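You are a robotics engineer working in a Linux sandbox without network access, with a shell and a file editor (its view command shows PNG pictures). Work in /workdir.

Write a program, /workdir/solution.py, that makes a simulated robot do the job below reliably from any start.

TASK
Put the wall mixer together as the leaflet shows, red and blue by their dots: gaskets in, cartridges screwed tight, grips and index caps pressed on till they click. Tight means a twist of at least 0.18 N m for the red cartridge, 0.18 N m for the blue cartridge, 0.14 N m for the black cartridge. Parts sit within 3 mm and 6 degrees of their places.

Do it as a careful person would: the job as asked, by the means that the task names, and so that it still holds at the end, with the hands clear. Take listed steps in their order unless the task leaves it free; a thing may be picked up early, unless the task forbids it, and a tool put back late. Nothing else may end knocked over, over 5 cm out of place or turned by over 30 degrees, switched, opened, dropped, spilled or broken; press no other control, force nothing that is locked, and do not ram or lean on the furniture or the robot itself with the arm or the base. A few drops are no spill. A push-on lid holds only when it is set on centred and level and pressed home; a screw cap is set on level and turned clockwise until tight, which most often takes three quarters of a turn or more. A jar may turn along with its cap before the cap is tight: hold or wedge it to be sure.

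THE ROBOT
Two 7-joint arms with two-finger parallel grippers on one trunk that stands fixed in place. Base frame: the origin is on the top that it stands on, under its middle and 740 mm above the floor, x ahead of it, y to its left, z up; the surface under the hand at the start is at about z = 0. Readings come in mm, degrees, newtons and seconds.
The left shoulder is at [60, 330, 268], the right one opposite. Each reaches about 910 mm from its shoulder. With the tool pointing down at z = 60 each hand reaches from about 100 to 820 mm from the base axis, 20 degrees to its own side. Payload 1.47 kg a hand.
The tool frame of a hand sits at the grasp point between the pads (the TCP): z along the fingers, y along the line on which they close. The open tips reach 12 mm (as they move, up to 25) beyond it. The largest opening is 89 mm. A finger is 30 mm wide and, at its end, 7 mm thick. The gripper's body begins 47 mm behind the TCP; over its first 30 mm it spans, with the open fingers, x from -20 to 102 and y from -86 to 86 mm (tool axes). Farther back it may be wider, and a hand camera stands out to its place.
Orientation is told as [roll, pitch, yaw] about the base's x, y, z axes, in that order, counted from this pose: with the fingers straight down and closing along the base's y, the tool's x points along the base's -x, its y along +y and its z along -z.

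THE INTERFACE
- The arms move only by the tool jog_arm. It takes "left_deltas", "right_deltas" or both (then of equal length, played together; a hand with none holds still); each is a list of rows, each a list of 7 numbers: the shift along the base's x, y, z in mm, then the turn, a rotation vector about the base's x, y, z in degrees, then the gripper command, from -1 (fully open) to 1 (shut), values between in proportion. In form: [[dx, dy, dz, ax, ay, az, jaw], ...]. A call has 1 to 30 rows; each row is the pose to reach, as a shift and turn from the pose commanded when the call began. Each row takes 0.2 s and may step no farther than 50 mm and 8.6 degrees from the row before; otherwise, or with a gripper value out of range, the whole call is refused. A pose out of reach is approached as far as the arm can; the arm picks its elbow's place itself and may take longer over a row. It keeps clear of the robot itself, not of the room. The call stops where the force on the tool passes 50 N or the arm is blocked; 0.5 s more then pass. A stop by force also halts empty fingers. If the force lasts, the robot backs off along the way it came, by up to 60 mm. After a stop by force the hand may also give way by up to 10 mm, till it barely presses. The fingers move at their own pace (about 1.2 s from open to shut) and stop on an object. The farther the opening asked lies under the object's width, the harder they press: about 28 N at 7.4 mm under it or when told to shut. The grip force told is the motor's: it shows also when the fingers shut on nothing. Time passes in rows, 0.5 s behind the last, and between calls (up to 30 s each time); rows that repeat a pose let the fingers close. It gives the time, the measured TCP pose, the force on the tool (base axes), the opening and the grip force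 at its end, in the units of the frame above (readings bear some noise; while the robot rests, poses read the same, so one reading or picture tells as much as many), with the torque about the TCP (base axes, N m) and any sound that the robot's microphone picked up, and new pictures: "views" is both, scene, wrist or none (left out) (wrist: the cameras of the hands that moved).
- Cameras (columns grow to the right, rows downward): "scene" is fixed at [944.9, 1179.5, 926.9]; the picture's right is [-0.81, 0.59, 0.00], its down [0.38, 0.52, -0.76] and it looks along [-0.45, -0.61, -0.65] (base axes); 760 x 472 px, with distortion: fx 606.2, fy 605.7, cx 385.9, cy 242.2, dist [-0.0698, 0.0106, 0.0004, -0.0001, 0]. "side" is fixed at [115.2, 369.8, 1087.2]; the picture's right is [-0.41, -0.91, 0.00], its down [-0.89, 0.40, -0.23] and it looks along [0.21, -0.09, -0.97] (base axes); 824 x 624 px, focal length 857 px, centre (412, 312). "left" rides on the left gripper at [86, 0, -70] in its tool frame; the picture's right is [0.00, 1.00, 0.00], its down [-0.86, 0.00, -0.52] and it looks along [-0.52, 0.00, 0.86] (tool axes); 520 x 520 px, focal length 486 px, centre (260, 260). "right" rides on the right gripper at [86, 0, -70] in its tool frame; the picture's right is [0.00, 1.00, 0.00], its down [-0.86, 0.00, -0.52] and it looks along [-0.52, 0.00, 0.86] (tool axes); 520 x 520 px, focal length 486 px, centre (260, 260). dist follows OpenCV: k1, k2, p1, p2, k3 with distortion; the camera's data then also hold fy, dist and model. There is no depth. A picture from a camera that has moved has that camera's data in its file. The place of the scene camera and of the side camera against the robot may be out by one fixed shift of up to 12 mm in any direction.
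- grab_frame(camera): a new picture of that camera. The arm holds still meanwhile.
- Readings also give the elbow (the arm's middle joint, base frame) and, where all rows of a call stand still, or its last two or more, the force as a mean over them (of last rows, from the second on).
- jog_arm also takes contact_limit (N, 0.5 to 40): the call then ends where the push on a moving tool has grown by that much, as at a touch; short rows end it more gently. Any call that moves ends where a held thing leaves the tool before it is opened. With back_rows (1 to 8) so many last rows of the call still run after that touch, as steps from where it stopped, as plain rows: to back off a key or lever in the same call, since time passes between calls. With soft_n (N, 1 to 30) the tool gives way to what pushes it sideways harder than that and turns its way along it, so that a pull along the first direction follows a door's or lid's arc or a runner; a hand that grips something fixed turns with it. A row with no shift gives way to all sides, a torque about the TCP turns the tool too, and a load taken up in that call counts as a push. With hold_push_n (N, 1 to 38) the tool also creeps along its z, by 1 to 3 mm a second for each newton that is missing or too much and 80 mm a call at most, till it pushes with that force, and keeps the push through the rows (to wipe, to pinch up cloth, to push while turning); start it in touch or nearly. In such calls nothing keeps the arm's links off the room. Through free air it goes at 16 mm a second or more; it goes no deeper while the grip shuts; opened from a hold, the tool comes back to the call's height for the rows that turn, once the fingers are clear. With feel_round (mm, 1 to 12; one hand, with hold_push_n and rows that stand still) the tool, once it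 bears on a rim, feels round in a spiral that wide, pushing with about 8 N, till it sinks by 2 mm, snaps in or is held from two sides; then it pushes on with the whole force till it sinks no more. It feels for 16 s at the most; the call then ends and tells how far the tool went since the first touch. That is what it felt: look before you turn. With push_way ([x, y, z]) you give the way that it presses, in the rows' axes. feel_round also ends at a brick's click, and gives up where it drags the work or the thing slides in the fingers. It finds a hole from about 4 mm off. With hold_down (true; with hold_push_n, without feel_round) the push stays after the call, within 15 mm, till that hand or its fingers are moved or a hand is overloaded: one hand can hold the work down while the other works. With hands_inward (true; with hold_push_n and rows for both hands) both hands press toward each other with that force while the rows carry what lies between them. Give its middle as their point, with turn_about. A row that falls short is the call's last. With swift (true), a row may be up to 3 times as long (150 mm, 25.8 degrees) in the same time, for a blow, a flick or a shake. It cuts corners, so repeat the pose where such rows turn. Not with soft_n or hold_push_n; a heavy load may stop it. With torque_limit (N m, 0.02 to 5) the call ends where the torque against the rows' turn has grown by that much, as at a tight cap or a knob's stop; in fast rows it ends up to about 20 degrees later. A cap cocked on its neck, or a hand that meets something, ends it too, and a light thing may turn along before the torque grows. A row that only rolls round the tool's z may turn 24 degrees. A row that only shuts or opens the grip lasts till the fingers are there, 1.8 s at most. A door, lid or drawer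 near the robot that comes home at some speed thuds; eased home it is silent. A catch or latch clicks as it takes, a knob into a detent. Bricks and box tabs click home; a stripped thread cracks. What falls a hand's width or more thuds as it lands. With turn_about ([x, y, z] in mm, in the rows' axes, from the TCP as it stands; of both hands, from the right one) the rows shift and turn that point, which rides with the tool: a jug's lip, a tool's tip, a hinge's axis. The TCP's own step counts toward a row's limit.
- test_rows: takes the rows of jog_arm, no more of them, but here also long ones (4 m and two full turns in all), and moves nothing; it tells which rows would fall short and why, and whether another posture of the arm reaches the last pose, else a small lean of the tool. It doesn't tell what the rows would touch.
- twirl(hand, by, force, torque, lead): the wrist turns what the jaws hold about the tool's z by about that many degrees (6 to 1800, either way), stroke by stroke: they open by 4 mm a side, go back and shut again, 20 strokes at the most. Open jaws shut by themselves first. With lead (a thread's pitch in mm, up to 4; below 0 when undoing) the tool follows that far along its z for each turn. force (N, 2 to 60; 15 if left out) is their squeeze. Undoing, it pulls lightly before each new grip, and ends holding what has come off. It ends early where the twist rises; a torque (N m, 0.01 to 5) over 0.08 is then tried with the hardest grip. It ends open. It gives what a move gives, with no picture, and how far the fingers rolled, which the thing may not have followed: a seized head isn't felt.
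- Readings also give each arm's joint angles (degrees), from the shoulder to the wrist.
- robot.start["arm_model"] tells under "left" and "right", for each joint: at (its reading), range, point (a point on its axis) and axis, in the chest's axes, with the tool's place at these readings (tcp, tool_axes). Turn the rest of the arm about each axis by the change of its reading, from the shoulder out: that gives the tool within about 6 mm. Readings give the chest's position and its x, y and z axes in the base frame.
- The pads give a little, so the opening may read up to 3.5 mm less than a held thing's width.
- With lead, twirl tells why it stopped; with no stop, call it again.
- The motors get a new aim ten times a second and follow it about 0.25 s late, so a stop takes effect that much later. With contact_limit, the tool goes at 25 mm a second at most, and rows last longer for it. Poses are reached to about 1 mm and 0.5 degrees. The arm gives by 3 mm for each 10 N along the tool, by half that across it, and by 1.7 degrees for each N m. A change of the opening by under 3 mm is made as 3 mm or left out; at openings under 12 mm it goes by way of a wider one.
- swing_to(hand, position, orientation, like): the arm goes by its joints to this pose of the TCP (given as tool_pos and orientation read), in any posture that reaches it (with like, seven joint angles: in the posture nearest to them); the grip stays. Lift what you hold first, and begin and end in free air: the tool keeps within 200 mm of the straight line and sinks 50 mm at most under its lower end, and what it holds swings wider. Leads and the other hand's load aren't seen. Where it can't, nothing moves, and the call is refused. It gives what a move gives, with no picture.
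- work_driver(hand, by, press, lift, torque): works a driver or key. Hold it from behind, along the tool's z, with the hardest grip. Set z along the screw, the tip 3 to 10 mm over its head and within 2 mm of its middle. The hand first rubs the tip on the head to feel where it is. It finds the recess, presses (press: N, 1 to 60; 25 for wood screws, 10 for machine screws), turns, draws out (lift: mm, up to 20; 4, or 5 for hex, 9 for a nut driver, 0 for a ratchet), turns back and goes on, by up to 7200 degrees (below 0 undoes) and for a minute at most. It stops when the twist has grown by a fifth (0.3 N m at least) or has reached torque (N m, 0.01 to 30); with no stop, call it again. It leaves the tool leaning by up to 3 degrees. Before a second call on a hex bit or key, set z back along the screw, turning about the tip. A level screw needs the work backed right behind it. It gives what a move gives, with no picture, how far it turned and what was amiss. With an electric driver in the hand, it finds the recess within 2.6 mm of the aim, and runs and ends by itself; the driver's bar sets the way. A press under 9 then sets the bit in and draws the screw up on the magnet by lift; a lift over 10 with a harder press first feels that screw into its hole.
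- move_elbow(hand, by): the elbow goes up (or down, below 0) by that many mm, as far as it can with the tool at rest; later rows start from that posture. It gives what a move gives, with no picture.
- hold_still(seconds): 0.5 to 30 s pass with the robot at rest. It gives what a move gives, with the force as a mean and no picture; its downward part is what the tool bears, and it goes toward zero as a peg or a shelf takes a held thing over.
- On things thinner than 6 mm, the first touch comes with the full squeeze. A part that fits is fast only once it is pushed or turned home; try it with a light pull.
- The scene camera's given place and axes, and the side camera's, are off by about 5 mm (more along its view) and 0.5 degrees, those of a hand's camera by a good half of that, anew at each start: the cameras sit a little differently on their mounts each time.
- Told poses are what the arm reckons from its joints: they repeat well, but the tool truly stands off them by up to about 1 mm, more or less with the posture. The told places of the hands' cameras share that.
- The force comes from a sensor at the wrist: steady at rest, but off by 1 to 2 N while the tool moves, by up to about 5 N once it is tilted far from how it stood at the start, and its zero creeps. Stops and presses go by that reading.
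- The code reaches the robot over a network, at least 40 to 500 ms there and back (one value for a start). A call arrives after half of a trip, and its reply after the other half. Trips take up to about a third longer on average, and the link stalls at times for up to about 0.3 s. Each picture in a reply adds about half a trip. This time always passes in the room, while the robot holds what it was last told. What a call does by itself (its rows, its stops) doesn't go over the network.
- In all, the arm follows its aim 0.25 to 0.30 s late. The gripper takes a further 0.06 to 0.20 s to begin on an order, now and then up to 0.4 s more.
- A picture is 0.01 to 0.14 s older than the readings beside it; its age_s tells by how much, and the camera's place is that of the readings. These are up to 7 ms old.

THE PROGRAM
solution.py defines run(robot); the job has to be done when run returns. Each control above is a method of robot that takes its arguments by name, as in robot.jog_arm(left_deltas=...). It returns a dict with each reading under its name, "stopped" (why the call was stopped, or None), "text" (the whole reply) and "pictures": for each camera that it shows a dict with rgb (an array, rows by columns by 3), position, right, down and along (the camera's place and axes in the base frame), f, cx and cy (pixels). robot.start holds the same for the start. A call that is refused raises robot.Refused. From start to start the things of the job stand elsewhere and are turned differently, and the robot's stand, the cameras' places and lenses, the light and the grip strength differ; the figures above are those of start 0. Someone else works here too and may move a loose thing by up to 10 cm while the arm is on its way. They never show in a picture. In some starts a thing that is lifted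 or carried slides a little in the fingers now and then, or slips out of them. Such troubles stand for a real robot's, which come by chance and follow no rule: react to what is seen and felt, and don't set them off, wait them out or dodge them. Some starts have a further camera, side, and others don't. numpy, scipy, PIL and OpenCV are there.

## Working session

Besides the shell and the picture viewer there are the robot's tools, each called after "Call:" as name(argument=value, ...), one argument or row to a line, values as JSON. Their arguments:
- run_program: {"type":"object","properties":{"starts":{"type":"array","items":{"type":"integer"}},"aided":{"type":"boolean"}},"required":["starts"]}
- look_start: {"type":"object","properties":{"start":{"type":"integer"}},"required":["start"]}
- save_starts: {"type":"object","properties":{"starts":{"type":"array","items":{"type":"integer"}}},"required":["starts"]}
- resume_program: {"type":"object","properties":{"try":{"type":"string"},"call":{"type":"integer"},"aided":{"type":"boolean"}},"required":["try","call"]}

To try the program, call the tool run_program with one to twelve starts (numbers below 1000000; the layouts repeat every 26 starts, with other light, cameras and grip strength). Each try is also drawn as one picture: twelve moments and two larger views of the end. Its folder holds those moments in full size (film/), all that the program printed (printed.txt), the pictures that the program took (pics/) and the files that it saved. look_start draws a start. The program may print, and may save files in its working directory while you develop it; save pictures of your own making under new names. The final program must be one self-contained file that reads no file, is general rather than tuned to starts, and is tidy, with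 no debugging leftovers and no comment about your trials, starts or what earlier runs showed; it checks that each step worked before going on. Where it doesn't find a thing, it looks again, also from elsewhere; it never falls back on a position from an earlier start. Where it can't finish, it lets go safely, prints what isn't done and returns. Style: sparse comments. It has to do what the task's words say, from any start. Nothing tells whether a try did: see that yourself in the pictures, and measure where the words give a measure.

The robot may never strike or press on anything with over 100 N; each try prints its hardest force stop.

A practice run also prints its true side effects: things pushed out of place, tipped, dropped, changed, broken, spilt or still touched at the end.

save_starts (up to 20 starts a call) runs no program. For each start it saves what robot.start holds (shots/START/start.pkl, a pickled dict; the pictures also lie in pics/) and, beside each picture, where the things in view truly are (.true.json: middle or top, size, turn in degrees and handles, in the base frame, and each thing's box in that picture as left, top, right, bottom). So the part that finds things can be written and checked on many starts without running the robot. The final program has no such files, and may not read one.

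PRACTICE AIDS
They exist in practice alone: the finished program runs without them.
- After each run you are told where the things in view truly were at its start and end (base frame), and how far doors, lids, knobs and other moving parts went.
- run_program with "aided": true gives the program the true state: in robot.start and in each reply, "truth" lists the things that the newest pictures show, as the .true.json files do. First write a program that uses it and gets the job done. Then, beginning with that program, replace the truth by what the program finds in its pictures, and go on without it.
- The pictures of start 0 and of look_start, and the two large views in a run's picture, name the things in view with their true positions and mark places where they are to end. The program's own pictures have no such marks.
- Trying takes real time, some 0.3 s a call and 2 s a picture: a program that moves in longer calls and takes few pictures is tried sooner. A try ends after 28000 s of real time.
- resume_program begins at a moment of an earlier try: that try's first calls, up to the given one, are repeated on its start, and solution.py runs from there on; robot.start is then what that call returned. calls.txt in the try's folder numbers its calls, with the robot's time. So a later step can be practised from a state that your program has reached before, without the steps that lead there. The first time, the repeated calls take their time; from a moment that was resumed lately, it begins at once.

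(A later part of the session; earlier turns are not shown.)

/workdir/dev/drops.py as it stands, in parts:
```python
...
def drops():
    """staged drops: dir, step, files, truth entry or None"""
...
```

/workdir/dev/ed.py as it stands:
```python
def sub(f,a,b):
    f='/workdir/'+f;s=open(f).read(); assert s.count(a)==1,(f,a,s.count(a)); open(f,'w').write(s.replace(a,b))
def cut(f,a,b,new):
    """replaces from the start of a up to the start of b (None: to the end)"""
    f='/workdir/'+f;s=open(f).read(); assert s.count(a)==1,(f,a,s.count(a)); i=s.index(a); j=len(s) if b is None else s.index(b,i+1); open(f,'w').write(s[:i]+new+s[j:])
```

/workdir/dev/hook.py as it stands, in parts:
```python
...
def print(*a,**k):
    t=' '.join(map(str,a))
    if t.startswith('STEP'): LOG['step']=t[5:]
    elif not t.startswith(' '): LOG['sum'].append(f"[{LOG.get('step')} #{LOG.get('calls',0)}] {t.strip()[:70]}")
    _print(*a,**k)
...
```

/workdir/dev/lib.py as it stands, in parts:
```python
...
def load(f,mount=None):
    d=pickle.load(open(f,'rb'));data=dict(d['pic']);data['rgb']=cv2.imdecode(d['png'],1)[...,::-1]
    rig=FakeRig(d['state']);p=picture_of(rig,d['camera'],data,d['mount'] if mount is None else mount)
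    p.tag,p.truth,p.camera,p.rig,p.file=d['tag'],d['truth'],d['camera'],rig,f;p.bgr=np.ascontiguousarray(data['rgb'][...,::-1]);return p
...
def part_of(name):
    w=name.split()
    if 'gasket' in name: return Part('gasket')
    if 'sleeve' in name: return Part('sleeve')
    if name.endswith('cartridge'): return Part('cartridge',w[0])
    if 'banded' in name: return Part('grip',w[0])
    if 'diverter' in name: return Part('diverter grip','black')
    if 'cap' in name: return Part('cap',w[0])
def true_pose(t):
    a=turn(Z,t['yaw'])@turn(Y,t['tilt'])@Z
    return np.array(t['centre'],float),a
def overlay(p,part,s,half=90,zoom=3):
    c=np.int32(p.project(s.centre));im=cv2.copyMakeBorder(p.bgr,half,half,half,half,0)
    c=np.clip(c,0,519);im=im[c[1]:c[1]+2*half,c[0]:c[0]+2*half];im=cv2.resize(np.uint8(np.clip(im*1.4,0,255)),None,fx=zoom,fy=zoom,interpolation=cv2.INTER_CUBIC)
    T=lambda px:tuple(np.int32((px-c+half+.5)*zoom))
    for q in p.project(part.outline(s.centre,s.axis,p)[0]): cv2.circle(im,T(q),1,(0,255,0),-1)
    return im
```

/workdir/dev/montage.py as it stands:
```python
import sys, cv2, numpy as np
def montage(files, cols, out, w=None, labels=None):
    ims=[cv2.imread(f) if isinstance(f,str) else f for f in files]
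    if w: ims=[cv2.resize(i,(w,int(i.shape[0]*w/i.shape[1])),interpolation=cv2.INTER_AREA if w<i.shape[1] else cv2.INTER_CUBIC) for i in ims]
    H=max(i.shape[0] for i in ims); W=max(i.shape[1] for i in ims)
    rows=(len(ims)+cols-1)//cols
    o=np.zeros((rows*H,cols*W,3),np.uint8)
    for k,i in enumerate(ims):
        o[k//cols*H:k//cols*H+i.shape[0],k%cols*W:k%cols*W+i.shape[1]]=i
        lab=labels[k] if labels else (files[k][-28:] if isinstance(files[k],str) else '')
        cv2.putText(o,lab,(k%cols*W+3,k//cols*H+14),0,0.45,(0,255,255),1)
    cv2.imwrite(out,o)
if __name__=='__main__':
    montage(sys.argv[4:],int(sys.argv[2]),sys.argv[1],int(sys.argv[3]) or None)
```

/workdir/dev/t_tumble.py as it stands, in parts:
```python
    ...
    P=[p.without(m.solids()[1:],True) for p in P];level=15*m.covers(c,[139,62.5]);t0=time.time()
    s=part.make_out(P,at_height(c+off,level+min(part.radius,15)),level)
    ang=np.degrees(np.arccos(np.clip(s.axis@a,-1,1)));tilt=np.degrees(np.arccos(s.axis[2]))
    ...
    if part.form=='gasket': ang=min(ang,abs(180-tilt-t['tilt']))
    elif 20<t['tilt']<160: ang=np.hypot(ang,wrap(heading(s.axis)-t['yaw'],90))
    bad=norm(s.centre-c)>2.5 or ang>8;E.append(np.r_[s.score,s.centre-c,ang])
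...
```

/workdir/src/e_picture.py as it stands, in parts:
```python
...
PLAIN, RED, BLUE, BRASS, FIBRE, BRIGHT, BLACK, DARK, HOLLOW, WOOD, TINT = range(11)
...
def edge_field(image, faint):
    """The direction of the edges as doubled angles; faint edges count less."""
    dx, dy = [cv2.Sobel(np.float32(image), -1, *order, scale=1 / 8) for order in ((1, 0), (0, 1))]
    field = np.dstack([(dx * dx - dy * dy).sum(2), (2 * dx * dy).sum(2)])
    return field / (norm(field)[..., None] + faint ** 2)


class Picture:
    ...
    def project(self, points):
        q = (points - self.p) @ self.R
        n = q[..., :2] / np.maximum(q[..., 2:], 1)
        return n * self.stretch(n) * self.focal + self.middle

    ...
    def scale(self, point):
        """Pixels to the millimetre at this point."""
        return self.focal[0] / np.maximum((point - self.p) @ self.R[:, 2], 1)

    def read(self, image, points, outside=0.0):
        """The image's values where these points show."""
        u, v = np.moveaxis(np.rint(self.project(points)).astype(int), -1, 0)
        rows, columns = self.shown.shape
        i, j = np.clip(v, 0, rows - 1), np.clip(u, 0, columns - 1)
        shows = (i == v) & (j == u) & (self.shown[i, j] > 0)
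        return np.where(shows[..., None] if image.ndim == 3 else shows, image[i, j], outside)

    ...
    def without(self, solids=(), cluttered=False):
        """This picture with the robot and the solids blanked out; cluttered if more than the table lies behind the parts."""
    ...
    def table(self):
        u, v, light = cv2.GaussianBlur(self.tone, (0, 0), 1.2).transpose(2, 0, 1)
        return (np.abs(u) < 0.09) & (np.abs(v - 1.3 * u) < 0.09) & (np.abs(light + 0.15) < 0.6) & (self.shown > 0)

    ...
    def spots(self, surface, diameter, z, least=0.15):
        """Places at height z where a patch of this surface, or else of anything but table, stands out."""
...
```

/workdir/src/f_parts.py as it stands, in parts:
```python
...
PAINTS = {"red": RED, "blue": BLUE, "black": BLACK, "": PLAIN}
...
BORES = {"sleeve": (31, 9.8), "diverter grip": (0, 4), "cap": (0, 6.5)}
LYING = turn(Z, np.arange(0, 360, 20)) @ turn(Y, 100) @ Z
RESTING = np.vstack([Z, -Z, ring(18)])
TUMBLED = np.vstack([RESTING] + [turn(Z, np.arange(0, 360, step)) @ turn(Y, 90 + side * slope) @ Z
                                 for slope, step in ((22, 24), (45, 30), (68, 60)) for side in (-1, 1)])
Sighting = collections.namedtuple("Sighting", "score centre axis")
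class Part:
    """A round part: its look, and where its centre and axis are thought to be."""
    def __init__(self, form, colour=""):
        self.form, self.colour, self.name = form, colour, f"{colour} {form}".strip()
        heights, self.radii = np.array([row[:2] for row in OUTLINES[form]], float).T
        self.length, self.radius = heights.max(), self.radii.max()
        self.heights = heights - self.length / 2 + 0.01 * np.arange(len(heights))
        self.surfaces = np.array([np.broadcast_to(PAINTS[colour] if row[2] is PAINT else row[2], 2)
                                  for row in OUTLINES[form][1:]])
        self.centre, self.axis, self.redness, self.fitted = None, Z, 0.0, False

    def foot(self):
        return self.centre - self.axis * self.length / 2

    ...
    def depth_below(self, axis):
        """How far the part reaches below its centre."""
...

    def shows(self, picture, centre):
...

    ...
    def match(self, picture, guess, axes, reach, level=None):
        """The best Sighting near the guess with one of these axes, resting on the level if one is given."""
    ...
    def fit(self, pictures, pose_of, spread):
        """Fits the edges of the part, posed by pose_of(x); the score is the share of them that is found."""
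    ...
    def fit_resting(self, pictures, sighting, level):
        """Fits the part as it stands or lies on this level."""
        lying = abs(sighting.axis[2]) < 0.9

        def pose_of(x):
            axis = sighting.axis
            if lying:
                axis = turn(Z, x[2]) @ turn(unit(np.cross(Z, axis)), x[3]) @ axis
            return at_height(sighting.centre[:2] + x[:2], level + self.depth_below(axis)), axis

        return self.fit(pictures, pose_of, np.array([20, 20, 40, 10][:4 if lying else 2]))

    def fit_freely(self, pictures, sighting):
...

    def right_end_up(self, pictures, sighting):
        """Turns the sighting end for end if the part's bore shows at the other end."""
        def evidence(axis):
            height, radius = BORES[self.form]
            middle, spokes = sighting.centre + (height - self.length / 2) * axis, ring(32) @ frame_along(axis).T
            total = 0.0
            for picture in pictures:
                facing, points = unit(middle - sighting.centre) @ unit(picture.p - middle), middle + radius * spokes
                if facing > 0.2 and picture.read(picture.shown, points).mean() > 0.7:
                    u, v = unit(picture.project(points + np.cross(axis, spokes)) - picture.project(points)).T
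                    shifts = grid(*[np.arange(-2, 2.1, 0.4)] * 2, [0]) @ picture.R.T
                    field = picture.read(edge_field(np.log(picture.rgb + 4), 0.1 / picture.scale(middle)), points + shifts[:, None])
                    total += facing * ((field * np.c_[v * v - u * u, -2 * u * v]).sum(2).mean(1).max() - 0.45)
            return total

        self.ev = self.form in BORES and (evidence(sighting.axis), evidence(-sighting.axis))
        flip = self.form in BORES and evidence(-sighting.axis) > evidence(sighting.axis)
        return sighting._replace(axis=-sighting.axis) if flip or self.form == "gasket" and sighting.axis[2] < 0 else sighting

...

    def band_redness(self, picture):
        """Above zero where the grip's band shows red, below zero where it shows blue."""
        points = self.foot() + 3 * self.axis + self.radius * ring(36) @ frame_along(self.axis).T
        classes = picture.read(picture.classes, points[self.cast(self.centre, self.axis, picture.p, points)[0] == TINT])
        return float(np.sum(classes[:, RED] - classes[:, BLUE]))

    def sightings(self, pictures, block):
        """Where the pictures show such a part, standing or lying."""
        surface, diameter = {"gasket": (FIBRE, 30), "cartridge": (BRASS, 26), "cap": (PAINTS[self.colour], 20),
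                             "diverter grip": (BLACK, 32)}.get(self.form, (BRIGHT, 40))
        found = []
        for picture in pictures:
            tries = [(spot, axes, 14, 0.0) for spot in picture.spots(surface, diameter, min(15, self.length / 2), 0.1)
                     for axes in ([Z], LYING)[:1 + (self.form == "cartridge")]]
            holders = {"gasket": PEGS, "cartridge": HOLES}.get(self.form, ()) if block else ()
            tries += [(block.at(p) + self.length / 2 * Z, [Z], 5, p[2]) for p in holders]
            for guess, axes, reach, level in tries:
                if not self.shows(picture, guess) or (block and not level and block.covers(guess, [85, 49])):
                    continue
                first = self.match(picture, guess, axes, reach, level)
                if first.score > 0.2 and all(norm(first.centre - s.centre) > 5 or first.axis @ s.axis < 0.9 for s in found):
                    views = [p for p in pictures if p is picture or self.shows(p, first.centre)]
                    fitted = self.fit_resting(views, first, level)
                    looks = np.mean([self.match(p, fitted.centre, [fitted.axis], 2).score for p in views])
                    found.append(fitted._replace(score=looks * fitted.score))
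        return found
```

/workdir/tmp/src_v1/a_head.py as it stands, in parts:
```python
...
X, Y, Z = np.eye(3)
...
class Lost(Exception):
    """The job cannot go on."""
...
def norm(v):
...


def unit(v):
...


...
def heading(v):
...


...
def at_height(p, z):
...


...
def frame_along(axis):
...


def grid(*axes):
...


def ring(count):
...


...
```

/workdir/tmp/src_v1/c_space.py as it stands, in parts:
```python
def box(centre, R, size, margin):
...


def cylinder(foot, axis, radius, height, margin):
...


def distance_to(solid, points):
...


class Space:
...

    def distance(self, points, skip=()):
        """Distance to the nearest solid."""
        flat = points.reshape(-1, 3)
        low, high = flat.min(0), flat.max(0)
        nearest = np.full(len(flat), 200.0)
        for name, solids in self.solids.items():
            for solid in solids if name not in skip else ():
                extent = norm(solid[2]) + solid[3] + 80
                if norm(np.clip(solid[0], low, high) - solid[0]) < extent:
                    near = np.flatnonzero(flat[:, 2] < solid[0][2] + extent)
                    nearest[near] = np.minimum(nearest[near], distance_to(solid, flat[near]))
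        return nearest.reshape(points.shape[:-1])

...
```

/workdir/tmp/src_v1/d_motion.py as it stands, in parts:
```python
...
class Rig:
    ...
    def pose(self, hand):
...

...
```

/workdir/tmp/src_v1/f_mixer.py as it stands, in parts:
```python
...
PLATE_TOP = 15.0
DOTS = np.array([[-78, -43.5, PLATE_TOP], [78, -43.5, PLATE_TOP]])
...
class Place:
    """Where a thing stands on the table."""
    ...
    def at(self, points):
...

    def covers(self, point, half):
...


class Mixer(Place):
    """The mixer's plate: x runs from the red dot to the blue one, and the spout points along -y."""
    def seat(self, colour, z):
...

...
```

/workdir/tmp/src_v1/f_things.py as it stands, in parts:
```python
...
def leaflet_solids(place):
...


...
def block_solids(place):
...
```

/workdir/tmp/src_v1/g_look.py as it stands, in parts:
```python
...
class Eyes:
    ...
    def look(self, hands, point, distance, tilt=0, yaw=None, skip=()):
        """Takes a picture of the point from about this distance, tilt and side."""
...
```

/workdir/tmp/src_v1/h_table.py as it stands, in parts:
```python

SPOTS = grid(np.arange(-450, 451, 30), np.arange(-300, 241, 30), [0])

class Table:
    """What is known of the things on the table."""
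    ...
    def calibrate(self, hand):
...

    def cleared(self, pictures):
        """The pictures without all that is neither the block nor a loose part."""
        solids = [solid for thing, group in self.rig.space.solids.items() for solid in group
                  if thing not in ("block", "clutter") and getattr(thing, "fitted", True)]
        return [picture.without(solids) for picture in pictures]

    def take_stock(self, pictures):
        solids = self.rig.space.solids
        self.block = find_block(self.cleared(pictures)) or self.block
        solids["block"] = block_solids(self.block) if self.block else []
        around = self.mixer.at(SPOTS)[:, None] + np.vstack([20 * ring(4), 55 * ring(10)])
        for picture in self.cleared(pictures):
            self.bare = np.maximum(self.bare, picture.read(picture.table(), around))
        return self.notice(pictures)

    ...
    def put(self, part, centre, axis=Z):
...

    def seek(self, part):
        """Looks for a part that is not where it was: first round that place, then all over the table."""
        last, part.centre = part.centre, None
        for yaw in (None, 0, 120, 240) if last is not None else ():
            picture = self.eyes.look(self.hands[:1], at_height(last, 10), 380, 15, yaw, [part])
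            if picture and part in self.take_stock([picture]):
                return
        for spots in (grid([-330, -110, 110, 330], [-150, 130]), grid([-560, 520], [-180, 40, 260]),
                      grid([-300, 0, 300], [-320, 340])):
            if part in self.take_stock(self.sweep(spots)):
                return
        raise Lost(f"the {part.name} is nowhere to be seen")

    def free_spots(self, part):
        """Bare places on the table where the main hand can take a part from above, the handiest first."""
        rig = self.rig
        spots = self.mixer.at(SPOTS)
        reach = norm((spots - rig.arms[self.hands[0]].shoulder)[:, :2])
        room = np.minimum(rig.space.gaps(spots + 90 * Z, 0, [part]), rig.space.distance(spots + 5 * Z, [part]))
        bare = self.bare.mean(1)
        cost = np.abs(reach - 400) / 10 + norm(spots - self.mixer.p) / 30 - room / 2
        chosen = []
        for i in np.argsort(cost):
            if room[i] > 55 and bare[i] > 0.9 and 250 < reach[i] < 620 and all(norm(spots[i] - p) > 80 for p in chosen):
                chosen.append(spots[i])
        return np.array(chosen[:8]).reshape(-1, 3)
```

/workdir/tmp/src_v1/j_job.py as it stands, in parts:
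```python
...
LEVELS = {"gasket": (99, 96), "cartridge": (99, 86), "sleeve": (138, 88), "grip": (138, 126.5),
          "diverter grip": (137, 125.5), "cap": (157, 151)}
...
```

View /workdir/tmp/m.png

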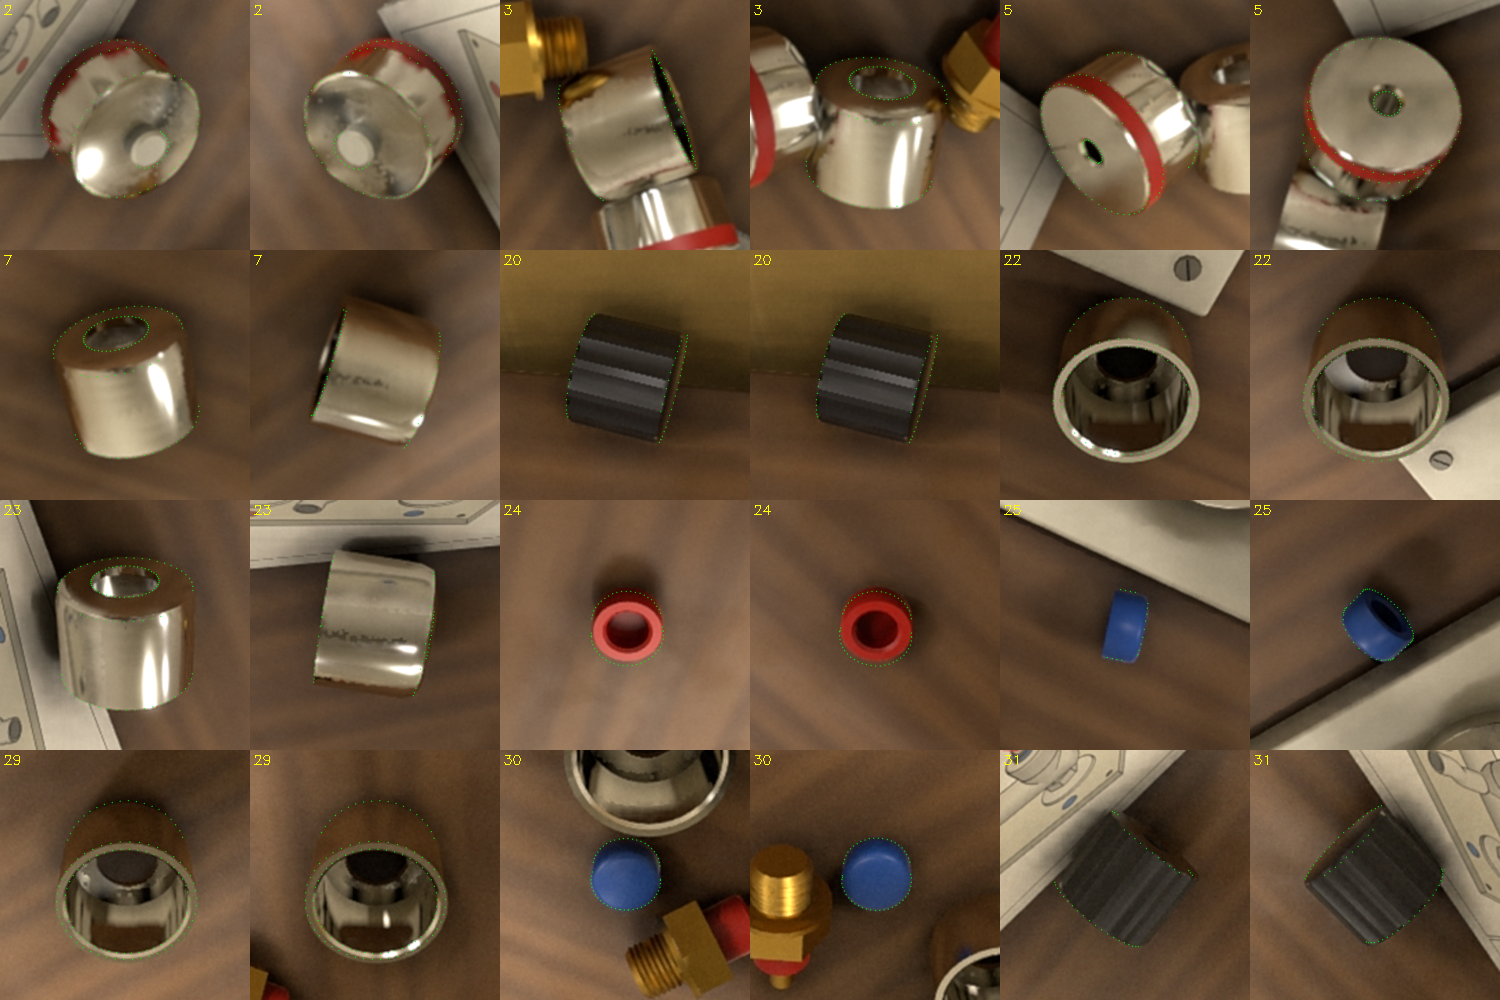

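```bash
cd /workdir && PYTHONPATH=dev python3 - <<'E'
from ed import *
f='src/f_parts.py'
cut(f,'    def right_end_up(','    def band_redness(','''    def bore_evidence(self, pictures, centre, axis):
        """Above zero where the bore shows at the end that this axis puts it, below zero where it is missing."""
        height, radius = BORES[self.form]
        middle, spokes = centre + (height - self.length / 2) * axis, ring(32) @ frame_along(axis).T
        points, total = middle + radius * spokes, 0.0
        for picture in pictures:
            facing = unit(middle - centre) @ unit(picture.p - middle)
            if facing > 0.25 and picture.read(picture.shown, points).mean() > 0.8:
                u, v = unit(picture.project(points + np.cross(axis, spokes)) - picture.project(points)).T
                shifts = grid(*[np.arange(-2, 2.1, 0.4)] * 2, [0]) @ picture.R.T
                field = picture.read(edge_field(np.log(picture.rgb + 4), 0.1 / picture.scale(middle)), points + shifts[:, None])
                total += facing * ((field * np.c_[v * v - u * u, -2 * u * v]).sum(2).mean(1).max() - 0.58)
        return total

    def right_end_up(self, pictures, centre, axis):
        if self.form in BORES:
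            return max((axis, -axis), key=lambda way: self.bore_evidence(pictures, centre, way))
        return -axis if self.form == "gasket" and axis[2] < 0 else axis

    def make_out(self, pictures, guess):
        """The best Sighting in any pose near the guess, from several close pictures."""
        def likeness(sighting):
            return np.mean([self.match(picture, sighting.centre, [sighting.axis], 2).score for picture in pictures])

        def crossing(axis):
            matches = [self.match(picture, guess, [axis], 16) for picture in pictures]
            planes = [(m.score * frame_along(unit(m.centre - p.p))[:, :2].T, m.centre) for m, p in zip(matches, pictures)]
            planes.append((0.03 * Z[None], guess))
            centre = np.linalg.lstsq(np.vstack([n for n, _ in planes]), np.concatenate([n @ p for n, p in planes]), None)[0]
            return Sighting(sum(m.score for m in matches), centre, axis)

        tries = sorted(map(crossing, TUMBLED), key=lambda s: s.score)[-20:]
        fits = [self.fit_freely(pictures, self.fit_freely(pictures, s)) for s in sorted(tries, key=likeness)[-6:]]
        return max((s._replace(score=s.score * likeness(s)) for s in fits), key=lambda s: s.score)

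    def settle(self, pictures, sighting, level):
        """Refines the sighting, if it fits a part that rests on this level."""
        axis = np.sign(sighting.axis[2]) * Z if norm(sighting.axis[:2]) * self.radius < 1.9 else sighting.axis
        if sighting.centre[2] - self.depth_below(axis) < level + 3.5:
            return self.fit_resting(pictures, sighting._replace(axis=axis), level)
        return sighting

''')
sub(f,'lying = abs(sighting.axis[2]) < 0.9','lying = abs(sighting.axis[2]) < 0.999')
sub(f,'''        surface, diameter = {"gasket": (FIBRE, 30), "cartridge": (BRASS, 26), "cap": (PAINTS[self.colour], 20),
                             "diverter grip": (BLACK, 32)}.get(self.form, (BRIGHT, 40))
''','')
sub(f,'for spot in picture.spots(surface, diameter, min(15, self.length / 2), 0.1)\n','for spot in self.spots(picture, self.surface)\n')
sub(f,'''    def sightings(''','''    def spots(self, picture, surface=None):
        return picture.spots(surface, 1.85 * self.radius, min(15, self.length / 2), 0.1)

    def sightings(''')
sub(f,'''        self.centre, self.axis, self.redness''','''        self.surface = {"gasket": FIBRE, "cartridge": BRASS, "sleeve": BRIGHT, "grip": BRIGHT}.get(form, PAINTS[colour])
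        self.centre, self.axis, self.redness''')
f='src/h_table.py'
cut(f,'    def cleared(','    def take_stock','''    def cleared(self, pictures, showing=None):
        """The pictures without the known things, save those to be left showing: else the block and the loose parts."""
        showing = showing or ["block", "clutter"] + [part for part in self.parts if not part.fitted]
        return [picture.without(self.rig.space.but(showing)) for picture in pictures]

    def singled_out(self, picture, part):
        """The picture without the things that may hide the part or be mistaken for it."""
        solids = self.rig.space.but([part, "mixer", "block", "leaflet", "clutter", "feet"]) + self.mixer.solids()[1:]
        return picture.without(solids + [cylinder(dot, Z, 10, 0, 0) for dot in self.mixer.at(DOTS)], cluttered=True)

''')
cut(f,'    def seek(','    def free_spots','''    def level(self, point):
        """Height of what a part rests on at this point."""
        if self.block and self.block.covers(point, [90, 54]):
            return 21.0 if (point - self.block.p) @ self.block.R[:, 1] > 4 else 6.0
        return PLATE_TOP * self.mixer.covers(point, [139, 62.5])

    def strays(self, picture, part):
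        """Places where something unknown looks like this part in any pose, the likeliest first."""
        (bare,), view = self.cleared([picture], [part]), self.singled_out(picture, part)
        tries = [(spot, 14, 0) for surface in (None, part.surface) for spot in part.spots(bare, surface)]
        tiles = [*self.mixer.at(grid([-120, -60, 0, 60, 120], [-38, 38], [0]))]
        tiles += [*self.block.at(grid([-60, 0, 60], [-28, 28], [0]))] if self.block else []
        tries += [(at_height(tile, self.level(tile) + 10), 32, self.level(tile)) for tile in tiles]
        axes = np.vstack([Z, LYING]) if part.form == "cartridge" else RESTING
        found = [part.match(view, guess, axes, reach, level) for guess, reach, level in tries if np.abs(view.project(guess) - view.middle).max() < 270]
        self.found = sorted(found, key=lambda s: -s.score)
        return [s.centre for s in sorted(found, key=lambda s: -s.score) if s.score > 0.25][:3]

    def examine(self, part, point):
        """Looks closely from several sides, and tells whether the part is at this point."""
        def views(point, yaws, tilt):
            hands = sorted(self.hands, key=lambda hand: norm(self.rig.arms[hand].shoulder - point) > 750)
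            self.calibrate(hands[0])
            pictures = [self.eyes.look(hands[:1], point, 200, tilt, yaw, [part, "block"]) for yaw in yaws]
            return [view for view in (self.singled_out(p, part) for p in pictures if p) if part.shows(view, point)]

        pictures = views(point, self.mixer.yaw + np.array([90, 210, 330]), 0)
        sighting = pictures and part.make_out(pictures, point)
        print("   EXAMINE", part.name, point.round(), sighting)
        if not pictures or sighting.score < 0.22:
            return False
        if part.form in BORES and abs(sighting.axis[2]) < 0.8:
            pictures += views(sighting.centre, heading(sighting.axis) + np.array([0, 180]), -15)
        sighting = sighting._replace(axis=part.right_end_up(pictures, sighting.centre, sighting.axis))
        self.put(part, *part.settle(pictures, sighting, self.level(sighting.centre))[1:])
        part.redness = sum(part.band_redness(picture) for picture in pictures)
        return True

    def seek(self, part, near=None):
        """Looks for a part that is not where it was: first near that place, then all over the table."""
        self.rig.space.solids.pop(part, None)
        part.centre, tried = None, []
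        looks = [(at_height(near, 10), 380, 15, yaw) for yaw in (None, 0, 120, 240)] if near is not None else []
        looks += [(self.mixer.at([x, 0, 0]), 330, 0, self.mixer.yaw + yaw) for x in (-90, 90) for yaw in (90, 270)]
        looks += [(self.mixer.at([x, y, 0]), 460, 20, self.mixer.yaw + 90) for x, y in SEARCH]
        for point, distance, tilt, yaw in looks:
            picture = self.eyes.look(self.hands, point, distance, tilt, yaw, ["mixer", "block"])
            for spot in self.strays(picture, part) if picture else ():
                if all(norm(spot - other) > 15 for other in tried):
                    tried.append(spot)
                    if self.examine(part, spot):
                        return
        raise Lost(f"the {part.name} is nowhere to be seen")

''')
sub(f,'SPOTS = grid(','SEARCH = sorted(grid(np.arange(-625, 626, 250), [-330, -110, 110, 380]), key=norm)\nSPOTS = grid(')
sub('src/c_space.py','''    def distance(self''','''    def but(self, skip):
        return [solid for thing, solids in self.solids.items() if thing not in skip for solid in solids]

    def distance(self''')
cut('src/c_space.py','        for name, solids in self.solids.items():','        return nearest','''        for solid in self.but(skip):
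            extent = norm(solid[2]) + solid[3] + 80
            if norm(np.clip(solid[0], low, high) - solid[0]) < extent:
                near = np.flatnonzero(flat[:, 2] < solid[0][2] + extent)
                nearest[near] = np.minimum(nearest[near], distance_to(solid, flat[near]))
''')
sub('dev/t_tumble.py',"level+min(part.radius,15)),level)","level+min(part.radius,15)));part.ev=part.form in BORES and [part.bore_evidence(P,s.centre,k*s.axis) for k in(1,-1)]\n    s=part.settle(P,s._replace(axis=part.right_end_up(P,s.centre,s.axis)),level)._replace(score=s.score)")
sub('dev/t_tumble.py',"20<t['tilt']<160","85<t['tilt']<95")
sub('dev/t_tumble.py',"[1])<.2","[1])<.08")
E
cat >> dev/lib.py <<'E'
def table_from(truth,mixer,rig):
    T=Table.__new__(Table);T.rig,T.mixer,T.block,T.parts=rig,mixer,None,[];S=rig.space.solids;S['mixer']=mixer.solids()
    for t in truth:
        pl=Place(*t['centre'][:2],t['yaw'])
        if 'leaflet' in t['name']: S['leaflet']=leaflet_solids(pl)
        elif 'block' in t['name']: T.block=pl;S['block']=block_solids(pl)
        elif 'elbow' in t['name']: S['clutter']=[cylinder(pl.p,Z,65,50,8)]
        else: p=part_of(t['name']);p.t=t;T.parts.append(p);T.put(p,*true_pose(t))
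    return T
E
cat > dev/t_stray.py <<'E'
from drops import *
ims=[];names=[];A=[];fixed={}
for i,d in enumerate(drops()):
    t=d['t']
    if d['dir'] not in fixed: fixed[d['dir']]={x['name']:x for f in sorted(glob.glob(d['dir']+'/x_00*')) for x in pickle.load(open(f,'rb'))['truth'] if not part_of(x['name'])}
    if not(t and t['centre'][2]>0): continue
    p=load(d['files'][0]);T=table_from([x for x in p.truth if part_of(x['name'])]+list(fixed[d['dir']].values()),Mixer(*d['mixer']),p.rig);c=np.array(t['centre'])
    part=min(T.parts,key=lambda q:norm(q.centre-c),default=None)
    if not part or norm(part.centre-c)>20: part=part_of(t['name'])
    else: c=part.centre
    t0=time.time();T.strays(p,part);good=max([s.score for s in T.found if norm(s.centre-c)<12],default=0);B=[s for s in T.found if norm(s.centre-c)>30]
    vis=part.shows(T.singled_out(p,part),c);A.append(f"{i}{part.form[:3]}{t['tilt']}:{good:.2f}{'' if vis else 'h'}/{B[0].score:.2f}")
    if B[0].score>.25: ims.append(overlay(p,part,B[0],45,4));names.append(f'{i} false {part.form} {B[0].score:.2f}')
    if vis and good<.3: ims.append(overlay(p,part,Sighting(0,c,Z),45,4));names.append(f'{i} missed {part.form} {good:.2f}')
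print(*A,time.time()-t0);montage(ims[:24],8,'tmp/m.png',190,names[:24])
E
./py dev/t_tumble.py; ./py dev/t_stray.py
```

```text
3 chrome sleeve 90 0.46 [-1.14 -0.85  0.69] ang 2 tilt 89 [0.01 0.  ] 2s 
6 blue index cap 180 0.72 [-1.29 -1.64  4.18] ang 36 tilt 144 [0.  0.2] 2s BAD
7 chrome sleeve 90 0.42 [-1.14  0.56 -0.01] ang 2 tilt 88 [0.05 0.  ] 2s 
20 black diverter grip 90 0.52 [-1.19  1.25  5.65] ang 1 tilt 90 [0. 0.] 3s BAD
31 black diverter grip 90 0.37 [-0.33 -1.    0.16] ang 3 tilt 93 [0. 0.] 2s 
50 red index cap 0 0.64 [0.69 0.59 6.69] ang 58 tilt 58 [ 0.   -0.19] 1s BAD
57 black diverter grip 90 0.38 [-1.18 -0.21  0.98] ang 1 tilt 90 [ 0.   -0.07] 2s 
47 [ 0.53  0.03 -0.03  0.    0.23] [0.53 0.37 0.31 0.37 0.23] [0.31 0.31 0.35 0.36 0.37 0.38 0.39 0.4  0.42 0.42 0.42 0.45 0.45 0.46 0.46 0.46 0.46 0.46 0.48 0.49 0.52 0.52 0.52 0.53 0.57 0.57 0.59 0.62 0.64 0.65 0.67 0.68 0.69
 0.69 0.69 0.7  0.72 0.72 0.74 0.79 0.81 0.82 0.83 0.83 0.84 0.85 0.86]
1div90:0.40/0.09 2gri32:0.18/0.14 3sle90:0.45/0.46 4sle0:0.70/0.36 5gri134:0.00/0.10 6cap180:0.84/0.05 7sle90:0.42/0.33 8gas0:0.73/0.13 9car101:0.38/0.00 10cap90:0.75/0.07 18car93:0.45/0.13 19gri0:0.65/0.17 20div90:0.00h/0.07 22sle180:0.61/0.35 23sle90:0.00h/0.18 24cap180:0.80/0.06 25cap90:0.82/0.05 26gri180:0.65/0.24 27gas0:0.67/0.19 28car74:0.33/0.02 29sle180:0.75/0.29 30cap0:0.81/0.06 31div90:0.47/0.06 32gri0:0.69/0.19 33cap0:0.78/0.06 34sle0:0.66/0.33 35sle0:0.56/0.42 36gri180:0.50/0.24 37gas0:0.69/0.07 38sle90:0.00h/0.29 40gri161:0.69/0.18 41cap180:0.83/0.04 43cap0:0.77/0.07 45gas180:0.70/0.13 48div180:0.50/0.08 49gri90:0.00h/0.19 50cap0:0.50/0.05 51cap0:0.85/0.06 52sle118:0.34/0.34 53gri90:0.40/0.06 54gas161:0.65/0.06 55sle180:0.64/0.31 56cap0:0.83/0.07 57div90:0.48/0.04 58sle90:0.00h/0.28 59gri90:0.48/0.21 60cap180:0.78/0.07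 61gri90:0.49/0.25 62sle180:0.63/0.31 0.7962698936462402
```

View /workdir/tmp/m.png

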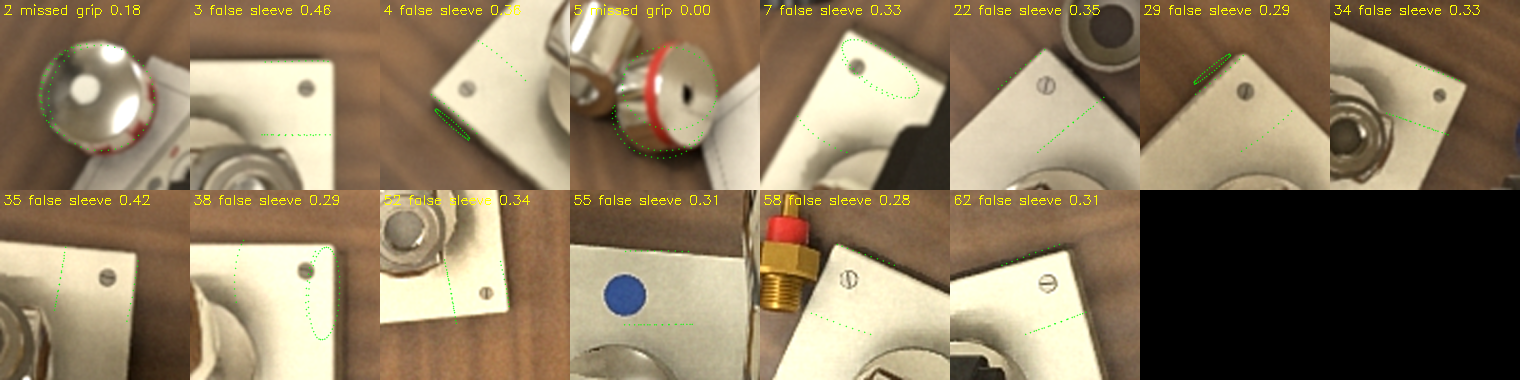

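```bash
cd /workdir && PYTHONPATH=dev python3 - <<'E'
from ed import *
f='src/h_table.py'
cut(f,'    def singled_out(','    def take_stock','''    def singled_out(self, picture, part, also=()):
        """The picture without the things that may hide the part or be mistaken for it."""
        solids = self.rig.space.but([part, "mixer", "block", "leaflet", "clutter", "feet"]) + self.mixer.solids()[1:]
        dots = [cylinder(dot, Z, 10, 0, 0) for dot in self.mixer.at(DOTS) if part.form == "cap"]
        return picture.without([*solids, *dots, *also], cluttered=True)

''')
cut(f,'        (bare,), view = self.cleared','    def examine','''        rim = [box(self.mixer.at([139 * x, 62.5 * y, 7.5]), self.mixer.R, [278 * y * y, 125 * x * x, 15], 0) for x, y, _ in ring(4)]
        (bare,), view = self.cleared([picture], [part]), self.singled_out(picture, part, rim if part.form == "sleeve" else ())
        tries = [(spot, TUMBLED, 14, 0) for surface in (None, part.surface) for spot in part.spots(bare, surface)[:5]]
        tiles = [*self.mixer.at(grid([-120, -60, 0, 60, 120], [-38, 38], [0]))]
        tiles += [*self.block.at(grid([-60, 0, 60], [-28, 28], [0]))] if self.block else []
        tries += [(at_height(tile, self.level(tile) + 10), RESTING, 32, self.level(tile)) for tile in tiles
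                  if np.abs(view.project(tile) - view.middle).max() < 270]
        self.found = found = sorted((part.match(view, *attempt) for attempt in tries), key=lambda s: -s.score)
        return [s.centre for s in found if s.score > 0.24][:4]

''')
f='src/f_parts.py'
sub(f,'''        def likeness(sighting):
            return np.mean(''','''        def likeness(sighting):
            usual = abs(sighting.axis[2]) > 0.98 or abs(sighting.axis[2]) < 0.2
            return (1 if usual else 0.8) * np.mean(''')
sub(f,'''        tries = sorted(map(crossing, TUMBLED), key=lambda s: s.score)[-20:]
        fits = [self.fit_freely(pictures, self.fit_freely(pictures, s)) for s in sorted(tries, key=likeness)[-6:]]
''','''        tries = [crossing(axis) for axis in TUMBLED]
        tries = tries[:2] + sorted(sorted(tries[2:], key=lambda s: s.score)[-24:], key=likeness)[-5:]
        fits = [self.fit_freely(pictures, self.fit_freely(pictures, s)) for s in tries]
''')
E
./py dev/t_tumble.py & ./py dev/t_stray.py > tmp/o.txt; wait; cat tmp/o.txt
```

```text
2 red banded grip 32 0.26 [ 1.27  0.36 -2.08] ang 24 tilt 8  3s BAD
3 chrome sleeve 90 0.46 [-1.14 -0.85  0.69] ang 2 tilt 89 [0.01 0.  ] 2s 
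7 chrome sleeve 90 0.42 [-1.14  0.56 -0.01] ang 2 tilt 88 [0.05 0.  ] 3s 
20 black diverter grip 90 0.53 [-2.    0.02  4.23] ang 1 tilt 89 [0. 0.] 2s BAD
31 black diverter grip 90 0.37 [-0.33 -1.    0.16] ang 3 tilt 93 [0. 0.] 2s 
52 chrome sleeve 118 0.25 [ 0.12  1.44 -0.46] ang 2 tilt 116 [ 0.   -0.24] 3s 
57 black diverter grip 90 0.39 [-1.1  -0.18  0.95] ang 1 tilt 90 [ 0.   -0.06] 2s 
47 [ 0.53  0.03 -0.    0.    0.  ] [0.53 0.34 0.28 0.29 0.  ] [0.25 0.26 0.32 0.35 0.36 0.36 0.37 0.37 0.39 0.39 0.42 0.42 0.42 0.45 0.46 0.46 0.46 0.46 0.49 0.49 0.52 0.52 0.53 0.53 0.55 0.57 0.57 0.58 0.59 0.62 0.65 0.67 0.68
 0.69 0.7  0.7  0.71 0.72 0.75 0.79 0.81 0.82 0.83 0.83 0.83 0.85 0.86]
1div90:0.42/0.09 2gri32:0.31/0.14 3sle90:0.46/0.32 4sle0:0.70/0.25 5gri134:0.34/0.11 6cap180:0.84/0.05 7sle90:0.42/0.11 8gas0:0.73/0.13 9car101:0.54/0.05 10cap90:0.75/0.07 18car93:0.00/0.17 19gri0:0.65/0.17 20div90:0.00h/0.16 22sle180:0.61/0.25 23sle90:0.00h/0.13 24cap180:0.80/0.06 25cap90:0.82/0.05 26gri180:0.65/0.24 27gas0:0.68/0.19 28car74:0.44/0.05 29sle180:0.75/0.31 30cap0:0.81/0.06 31div90:0.47/0.09 32gri0:0.69/0.19 33cap0:0.78/0.06 34sle0:0.66/0.23 35sle0:0.51/0.26 36gri180:0.50/0.24 37gas0:0.69/0.08 38sle90:0.00h/0.14 40gri161:0.69/0.18 41cap180:0.83/0.04 43cap0:0.77/0.07 45gas180:0.70/0.13 48div180:0.50/0.11 49gri90:0.00h/0.21 50cap0:0.50/0.06 51cap0:0.86/0.06 52sle118:0.43/0.18 53gri90:0.40/0.10 54gas161:0.65/0.10 55sle180:0.64/0.15 56cap0:0.83/0.07 57div90:0.48/0.04 58sle90:0.00h/0.16 59gri90:0.48/0.21 60cap180:0.81/0.07 61gri90:0.49/0.25 62sle180:0.63/0.20 1.6816000938415527
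```

```bash
cd /workdir && PYTHONPATH=dev python3 - <<'E'
from ed import *
sub('src/f_parts.py','usual = abs(sighting.axis[2]) > 0.98 or abs(sighting.axis[2]) < 0.2','usual = self.form != "cap" or not 0.2 < abs(sighting.axis[2]) < 0.98')
E
cat > dev/t_seat.py <<'E'
from lib import *
import re
A=collections.defaultdict(list)
for d in sorted(glob.glob('runs/026_start[2-8]')):
  for n,tag in re.findall(r'pic (\d+) (fetch|inspect|check_hold)',open(d+'/printed.txt').read()):
    if tag!=sys.argv[1]: continue
    f=f'{d}/x_{int(n):03d}.pkl';x=pickle.load(open(f,'rb'));p=load(f);m=Mixer(*x['mixer']);*form,col,_=x['step'].split();form=' '.join(form);name=d[-1]+'/'+n
    tp,R=p.rig.pose(p.camera)
    if tag=='fetch':
        T=table_from(p.truth,m,p.rig);part=min(T.parts,key=lambda q:norm(q.centre-tp-85*R[:,2]),default=None)
        if not part or part.form!=form or part.axis[2]<.99: continue
        c=part.centre;level=min((0,6,18),key=lambda l:abs(l-part.foot()[2]));row=[]
        for v in (T.cleared([p])[0],T.singled_out(p,part)):
            a=part.match(v,c+[2,-2,0],[Z],8,level);s=part.fit_resting([v],a,level);row+=[a.score,s.score,*((s.centre-c)@R)[:2]]
        A[form].append(row)
    if tag=='inspect':
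        part=Part(form,col);c=m.seat(col,LEVELS[form][1]+part.length/2)
        there=[t for t in p.truth if part_of(t['name']) and part_of(t['name']).form==form and norm(c-t['centre'])<3]
        row=[]
        for v in (p.without(),p.without((),True)):
            s=part.fit([v],lambda x:(c+x[:3],Z),np.array([1,1,1]));row+=[part.match(v,c,[Z],2).score,s.score,*((s.centre-c)@R)]
        A[form+(' ok' if there else ' absent')].append(row)
    if tag=='check_hold':
        part=Part(*x['held'][:2]);c,a=tp+R@x['held'][2],R@x['held'][3];row=[]
        for v in (p.without(),p.without((),True)):
            S=[part.fit([v],lambda x:(c-(k+x[0])*Z+R[:,:2]@x[1:],a),np.array([4,.4,.4])) for k in(0,5,10)];s=max(S,key=lambda s:s.score);row+=[s.score,(c-s.centre)[2]]
        A[form].append(row)
        if abs(row[1])>2 or abs(row[3])>2: print(name,form,np.array(row))
for k,a in A.items(): a=np.array(a);print(k,len(a),'\n  mean',a.mean(0),'sd',a.std(0),'\n  min',a.min(0),'max',a.max(0))
E
./py dev/t_seat.py fetch > tmp/o1.txt & ./py dev/t_seat.py inspect; wait; cat tmp/o1.txt;  ./py dev/t_seat.py check_hold
```

```text
cartridge ok 18 
  mean [ 0.22  0.78 -0.38 -0.04  1.47  0.55  0.85  0.85 -0.04 -0.36] sd [0.1  0.05 0.3  0.21 0.64 0.08 0.05 1.75 0.19 2.66] 
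  min [ 0.07  0.68 -0.82 -0.42  0.18  0.38  0.74 -0.23 -0.43 -7.82] max [0.36 0.87 0.43 0.42 2.61 0.64 0.93 5.79 0.4  1.81]
sleeve ok 21 
  mean [0.26 0.62 0.22 0.   0.09 0.37 0.82 0.11 0.01 0.33] sd [0.1  0.11 0.58 0.35 0.73 0.05 0.05 0.6  0.38 0.46] 
  min [ 0.13  0.46 -1.11 -0.66 -1.02  0.3   0.74 -1.43 -0.72 -0.42] max [0.5  0.92 0.97 0.67 2.85 0.5  0.91 1.1  0.68 1.37]
grip ok 10 
  mean [ 0.4   0.71  0.61  0.09 -2.    0.52  0.86  0.58  0.06 -1.87] sd [0.08 0.06 0.18 0.2  0.55 0.08 0.04 0.34 0.22 0.72] 
  min [ 0.18  0.59  0.26 -0.19 -3.44  0.4   0.8   0.05 -0.23 -3.06] max [ 0.48  0.8   0.89  0.45 -1.44  0.64  0.93  1.34  0.42 -0.51]
diverter grip absent 2 
  mean [ 0.16  0.29  0.98  0.7   1.33  0.19  0.61  1.22  0.86 -0.03] sd [0.03 0.18 1.99 1.81 0.48 0.1  0.02 1.13 0.46 0.17] 
  min [ 0.13  0.11 -1.01 -1.11  0.84  0.09  0.6   0.09  0.4  -0.2 ] max [0.19 0.47 2.97 2.51 1.81 0.29 0.63 2.35 1.32 0.13]
cap ok 10 
  mean [ 0.18  0.83 -2.19  0.01  3.17  0.73  0.95 -0.25  0.03  0.41] sd [0.05 0.09 1.45 0.23 1.95 0.03 0.05 0.27 0.21 0.21] 
  min [ 0.09  0.67 -3.65 -0.34  0.41  0.69  0.85 -0.65 -0.34  0.08] max [ 0.23  0.92 -0.24  0.31  5.54  0.78  1.    0.23  0.28  0.78]
gasket ok 10 
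  mean [ 0.19  0.75  0.54 -0.11 -1.26  0.72  0.88  0.65 -0.08 -1.18] sd [0.04 0.07 0.53 0.35 0.74 0.02 0.04 0.63 0.25 0.93] 
  min [ 0.09  0.67 -0.47 -0.54 -2.6   0.68  0.83 -0.06 -0.41 -2.87] max [ 0.22  0.9   1.46  0.51 -0.09  0.75  0.93  1.96  0.43  0.46]
diverter grip ok 4 
  mean [ 0.27  0.63 -0.35  0.15 -0.08  0.54  0.9  -0.59  0.15  0.23] sd [0.02 0.02 0.11 0.18 0.29 0.05 0.03 0.15 0.2  0.3 ] 
  min [ 0.24  0.61 -0.46 -0.01 -0.54  0.47  0.87 -0.77 -0.03 -0.25] max [ 0.29  0.65 -0.22  0.44  0.25  0.59  0.94 -0.41  0.47  0.6 ]
cap absent 2 
  mean [ 0.16  0.1  -0.22 -0.68  0.14  0.1   0.68 -1.29  0.73 -0.2 ] sd [0.09 0.02 1.1  1.79 0.   0.09 0.01 0.16 0.04 0.07] 
  min [ 0.07  0.08 -1.32 -2.47  0.13  0.01  0.68 -1.46  0.69 -0.27] max [ 0.26  0.12  0.88  1.11  0.14  0.18  0.69 -1.13  0.78 -0.13]
gasket 21 
  mean [ 0.9   0.65 -0.02 -0.21  0.76  0.66 -0.28 -0.22] sd [0.05 0.1  0.68 0.63 0.03 0.07 1.05 0.62] 
  min [ 0.81  0.5  -1.04 -1.27  0.71  0.55 -2.23 -1.28] max [0.97 0.8  1.33 1.04 0.84 0.8  1.34 1.03]
cartridge 18 
  mean [0.67 0.76 0.1  0.07 0.58 0.83 0.09 0.07] sd [0.15 0.08 0.41 0.6  0.08 0.05 0.43 0.61] 
  min [ 0.35  0.63 -0.5  -1.4   0.41  0.76 -0.53 -1.4 ] max [0.82 0.91 1.2  1.11 0.68 0.94 1.32 1.12]
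sleeve 25 
  mean [ 0.73  0.91 -0.45  0.02  0.66  0.94  0.03 -0.15] sd [0.19 0.18 2.27 0.97 0.15 0.12 0.38 0.5 ] 
  min [  0.     0.09 -11.4   -1.09   0.     0.35  -0.61  -1.1 ] max [0.89 1.   0.89 4.09 0.8  1.   0.91 0.61]
grip 16 
  mean [ 0.74  0.82 -0.22 -0.12  0.66  0.95 -0.2  -0.14] sd [0.1  0.04 0.57 0.4  0.06 0.02 0.55 0.41] 
  min [ 0.53  0.74 -1.17 -0.65  0.51  0.92 -1.18 -0.68] max [0.86 0.89 1.06 0.56 0.71 0.99 1.02 0.6 ]
diverter grip 7 
  mean [ 0.98  0.78 -0.1   0.19  0.72  0.96 -0.1   0.19] sd [0.01 0.07 0.65 0.44 0.02 0.02 0.65 0.41] 
  min [ 0.97  0.7  -0.82 -0.27  0.67  0.92 -0.82 -0.27] max [0.99 0.89 1.11 1.03 0.75 0.99 1.1  0.97]
cap 12 
  mean [ 0.96  0.99 -0.47 -0.09  0.85  1.   -0.47 -0.09] sd [0.02 0.02 0.62 0.64 0.04 0.02 0.62 0.64] 
  min [ 0.94  0.94 -1.48 -1.3   0.78  0.94 -1.47 -1.3 ] max [0.99 1.   0.7  1.06 0.9  1.   0.7  1.06]
3/36 cartridge [ 0.46  7.76  0.7  15.7 ]
3/66 grip [ 0.52 -2.11  0.9  -1.66]
3/78 cap [ 0.77  0.85  0.82 12.15]
6/83 grip [ 0.7  -3.9   0.94 -3.94]
6/95 cap [ 0.85 -0.08  0.89  9.66]
7/74 grip [ 0.56 -2.26  0.93 -1.61]
8/36 cartridge [0.72 2.1  0.99 2.21]
gasket 34 
  mean [ 0.98 -0.5   0.98 -0.51] sd [0.05 0.51 0.01 0.51] 
  min [ 0.73 -1.46  0.94 -1.47] max [1.   0.72 1.   0.62]
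cartridge 58 
  mean [0.79 0.99 0.92 1.07] sd [0.11 0.99 0.06 1.99] 
  min [ 0.46 -0.04  0.7  -0.26] max [ 0.96  7.76  1.   15.7 ]
sleeve 44 
  mean [ 0.72  0.23  0.91 -0.1 ] sd [0.13 0.48 0.03 0.29] 
  min [ 0.49 -0.62  0.85 -0.63] max [0.91 1.53 0.96 0.63]
grip 23 
  mean [ 0.74 -1.39  0.93 -1.35] sd [0.08 0.65 0.03 0.61] 
  min [ 0.52 -3.9   0.88 -3.94] max [ 0.87 -0.72  1.   -0.71]
diverter grip 12 
  mean [ 0.85 -0.24  0.95 -0.22] sd [0.08 0.12 0.03 0.13] 
  min [ 0.71 -0.51  0.9  -0.49] max [0.96 0.05 1.   0.12]
cap 24 
  mean [0.87 0.14 0.92 1.03] sd [0.09 0.53 0.04 3.05] 
  min [ 0.62 -0.78  0.81 -0.89] max [ 1.    1.43  1.   12.15]
```

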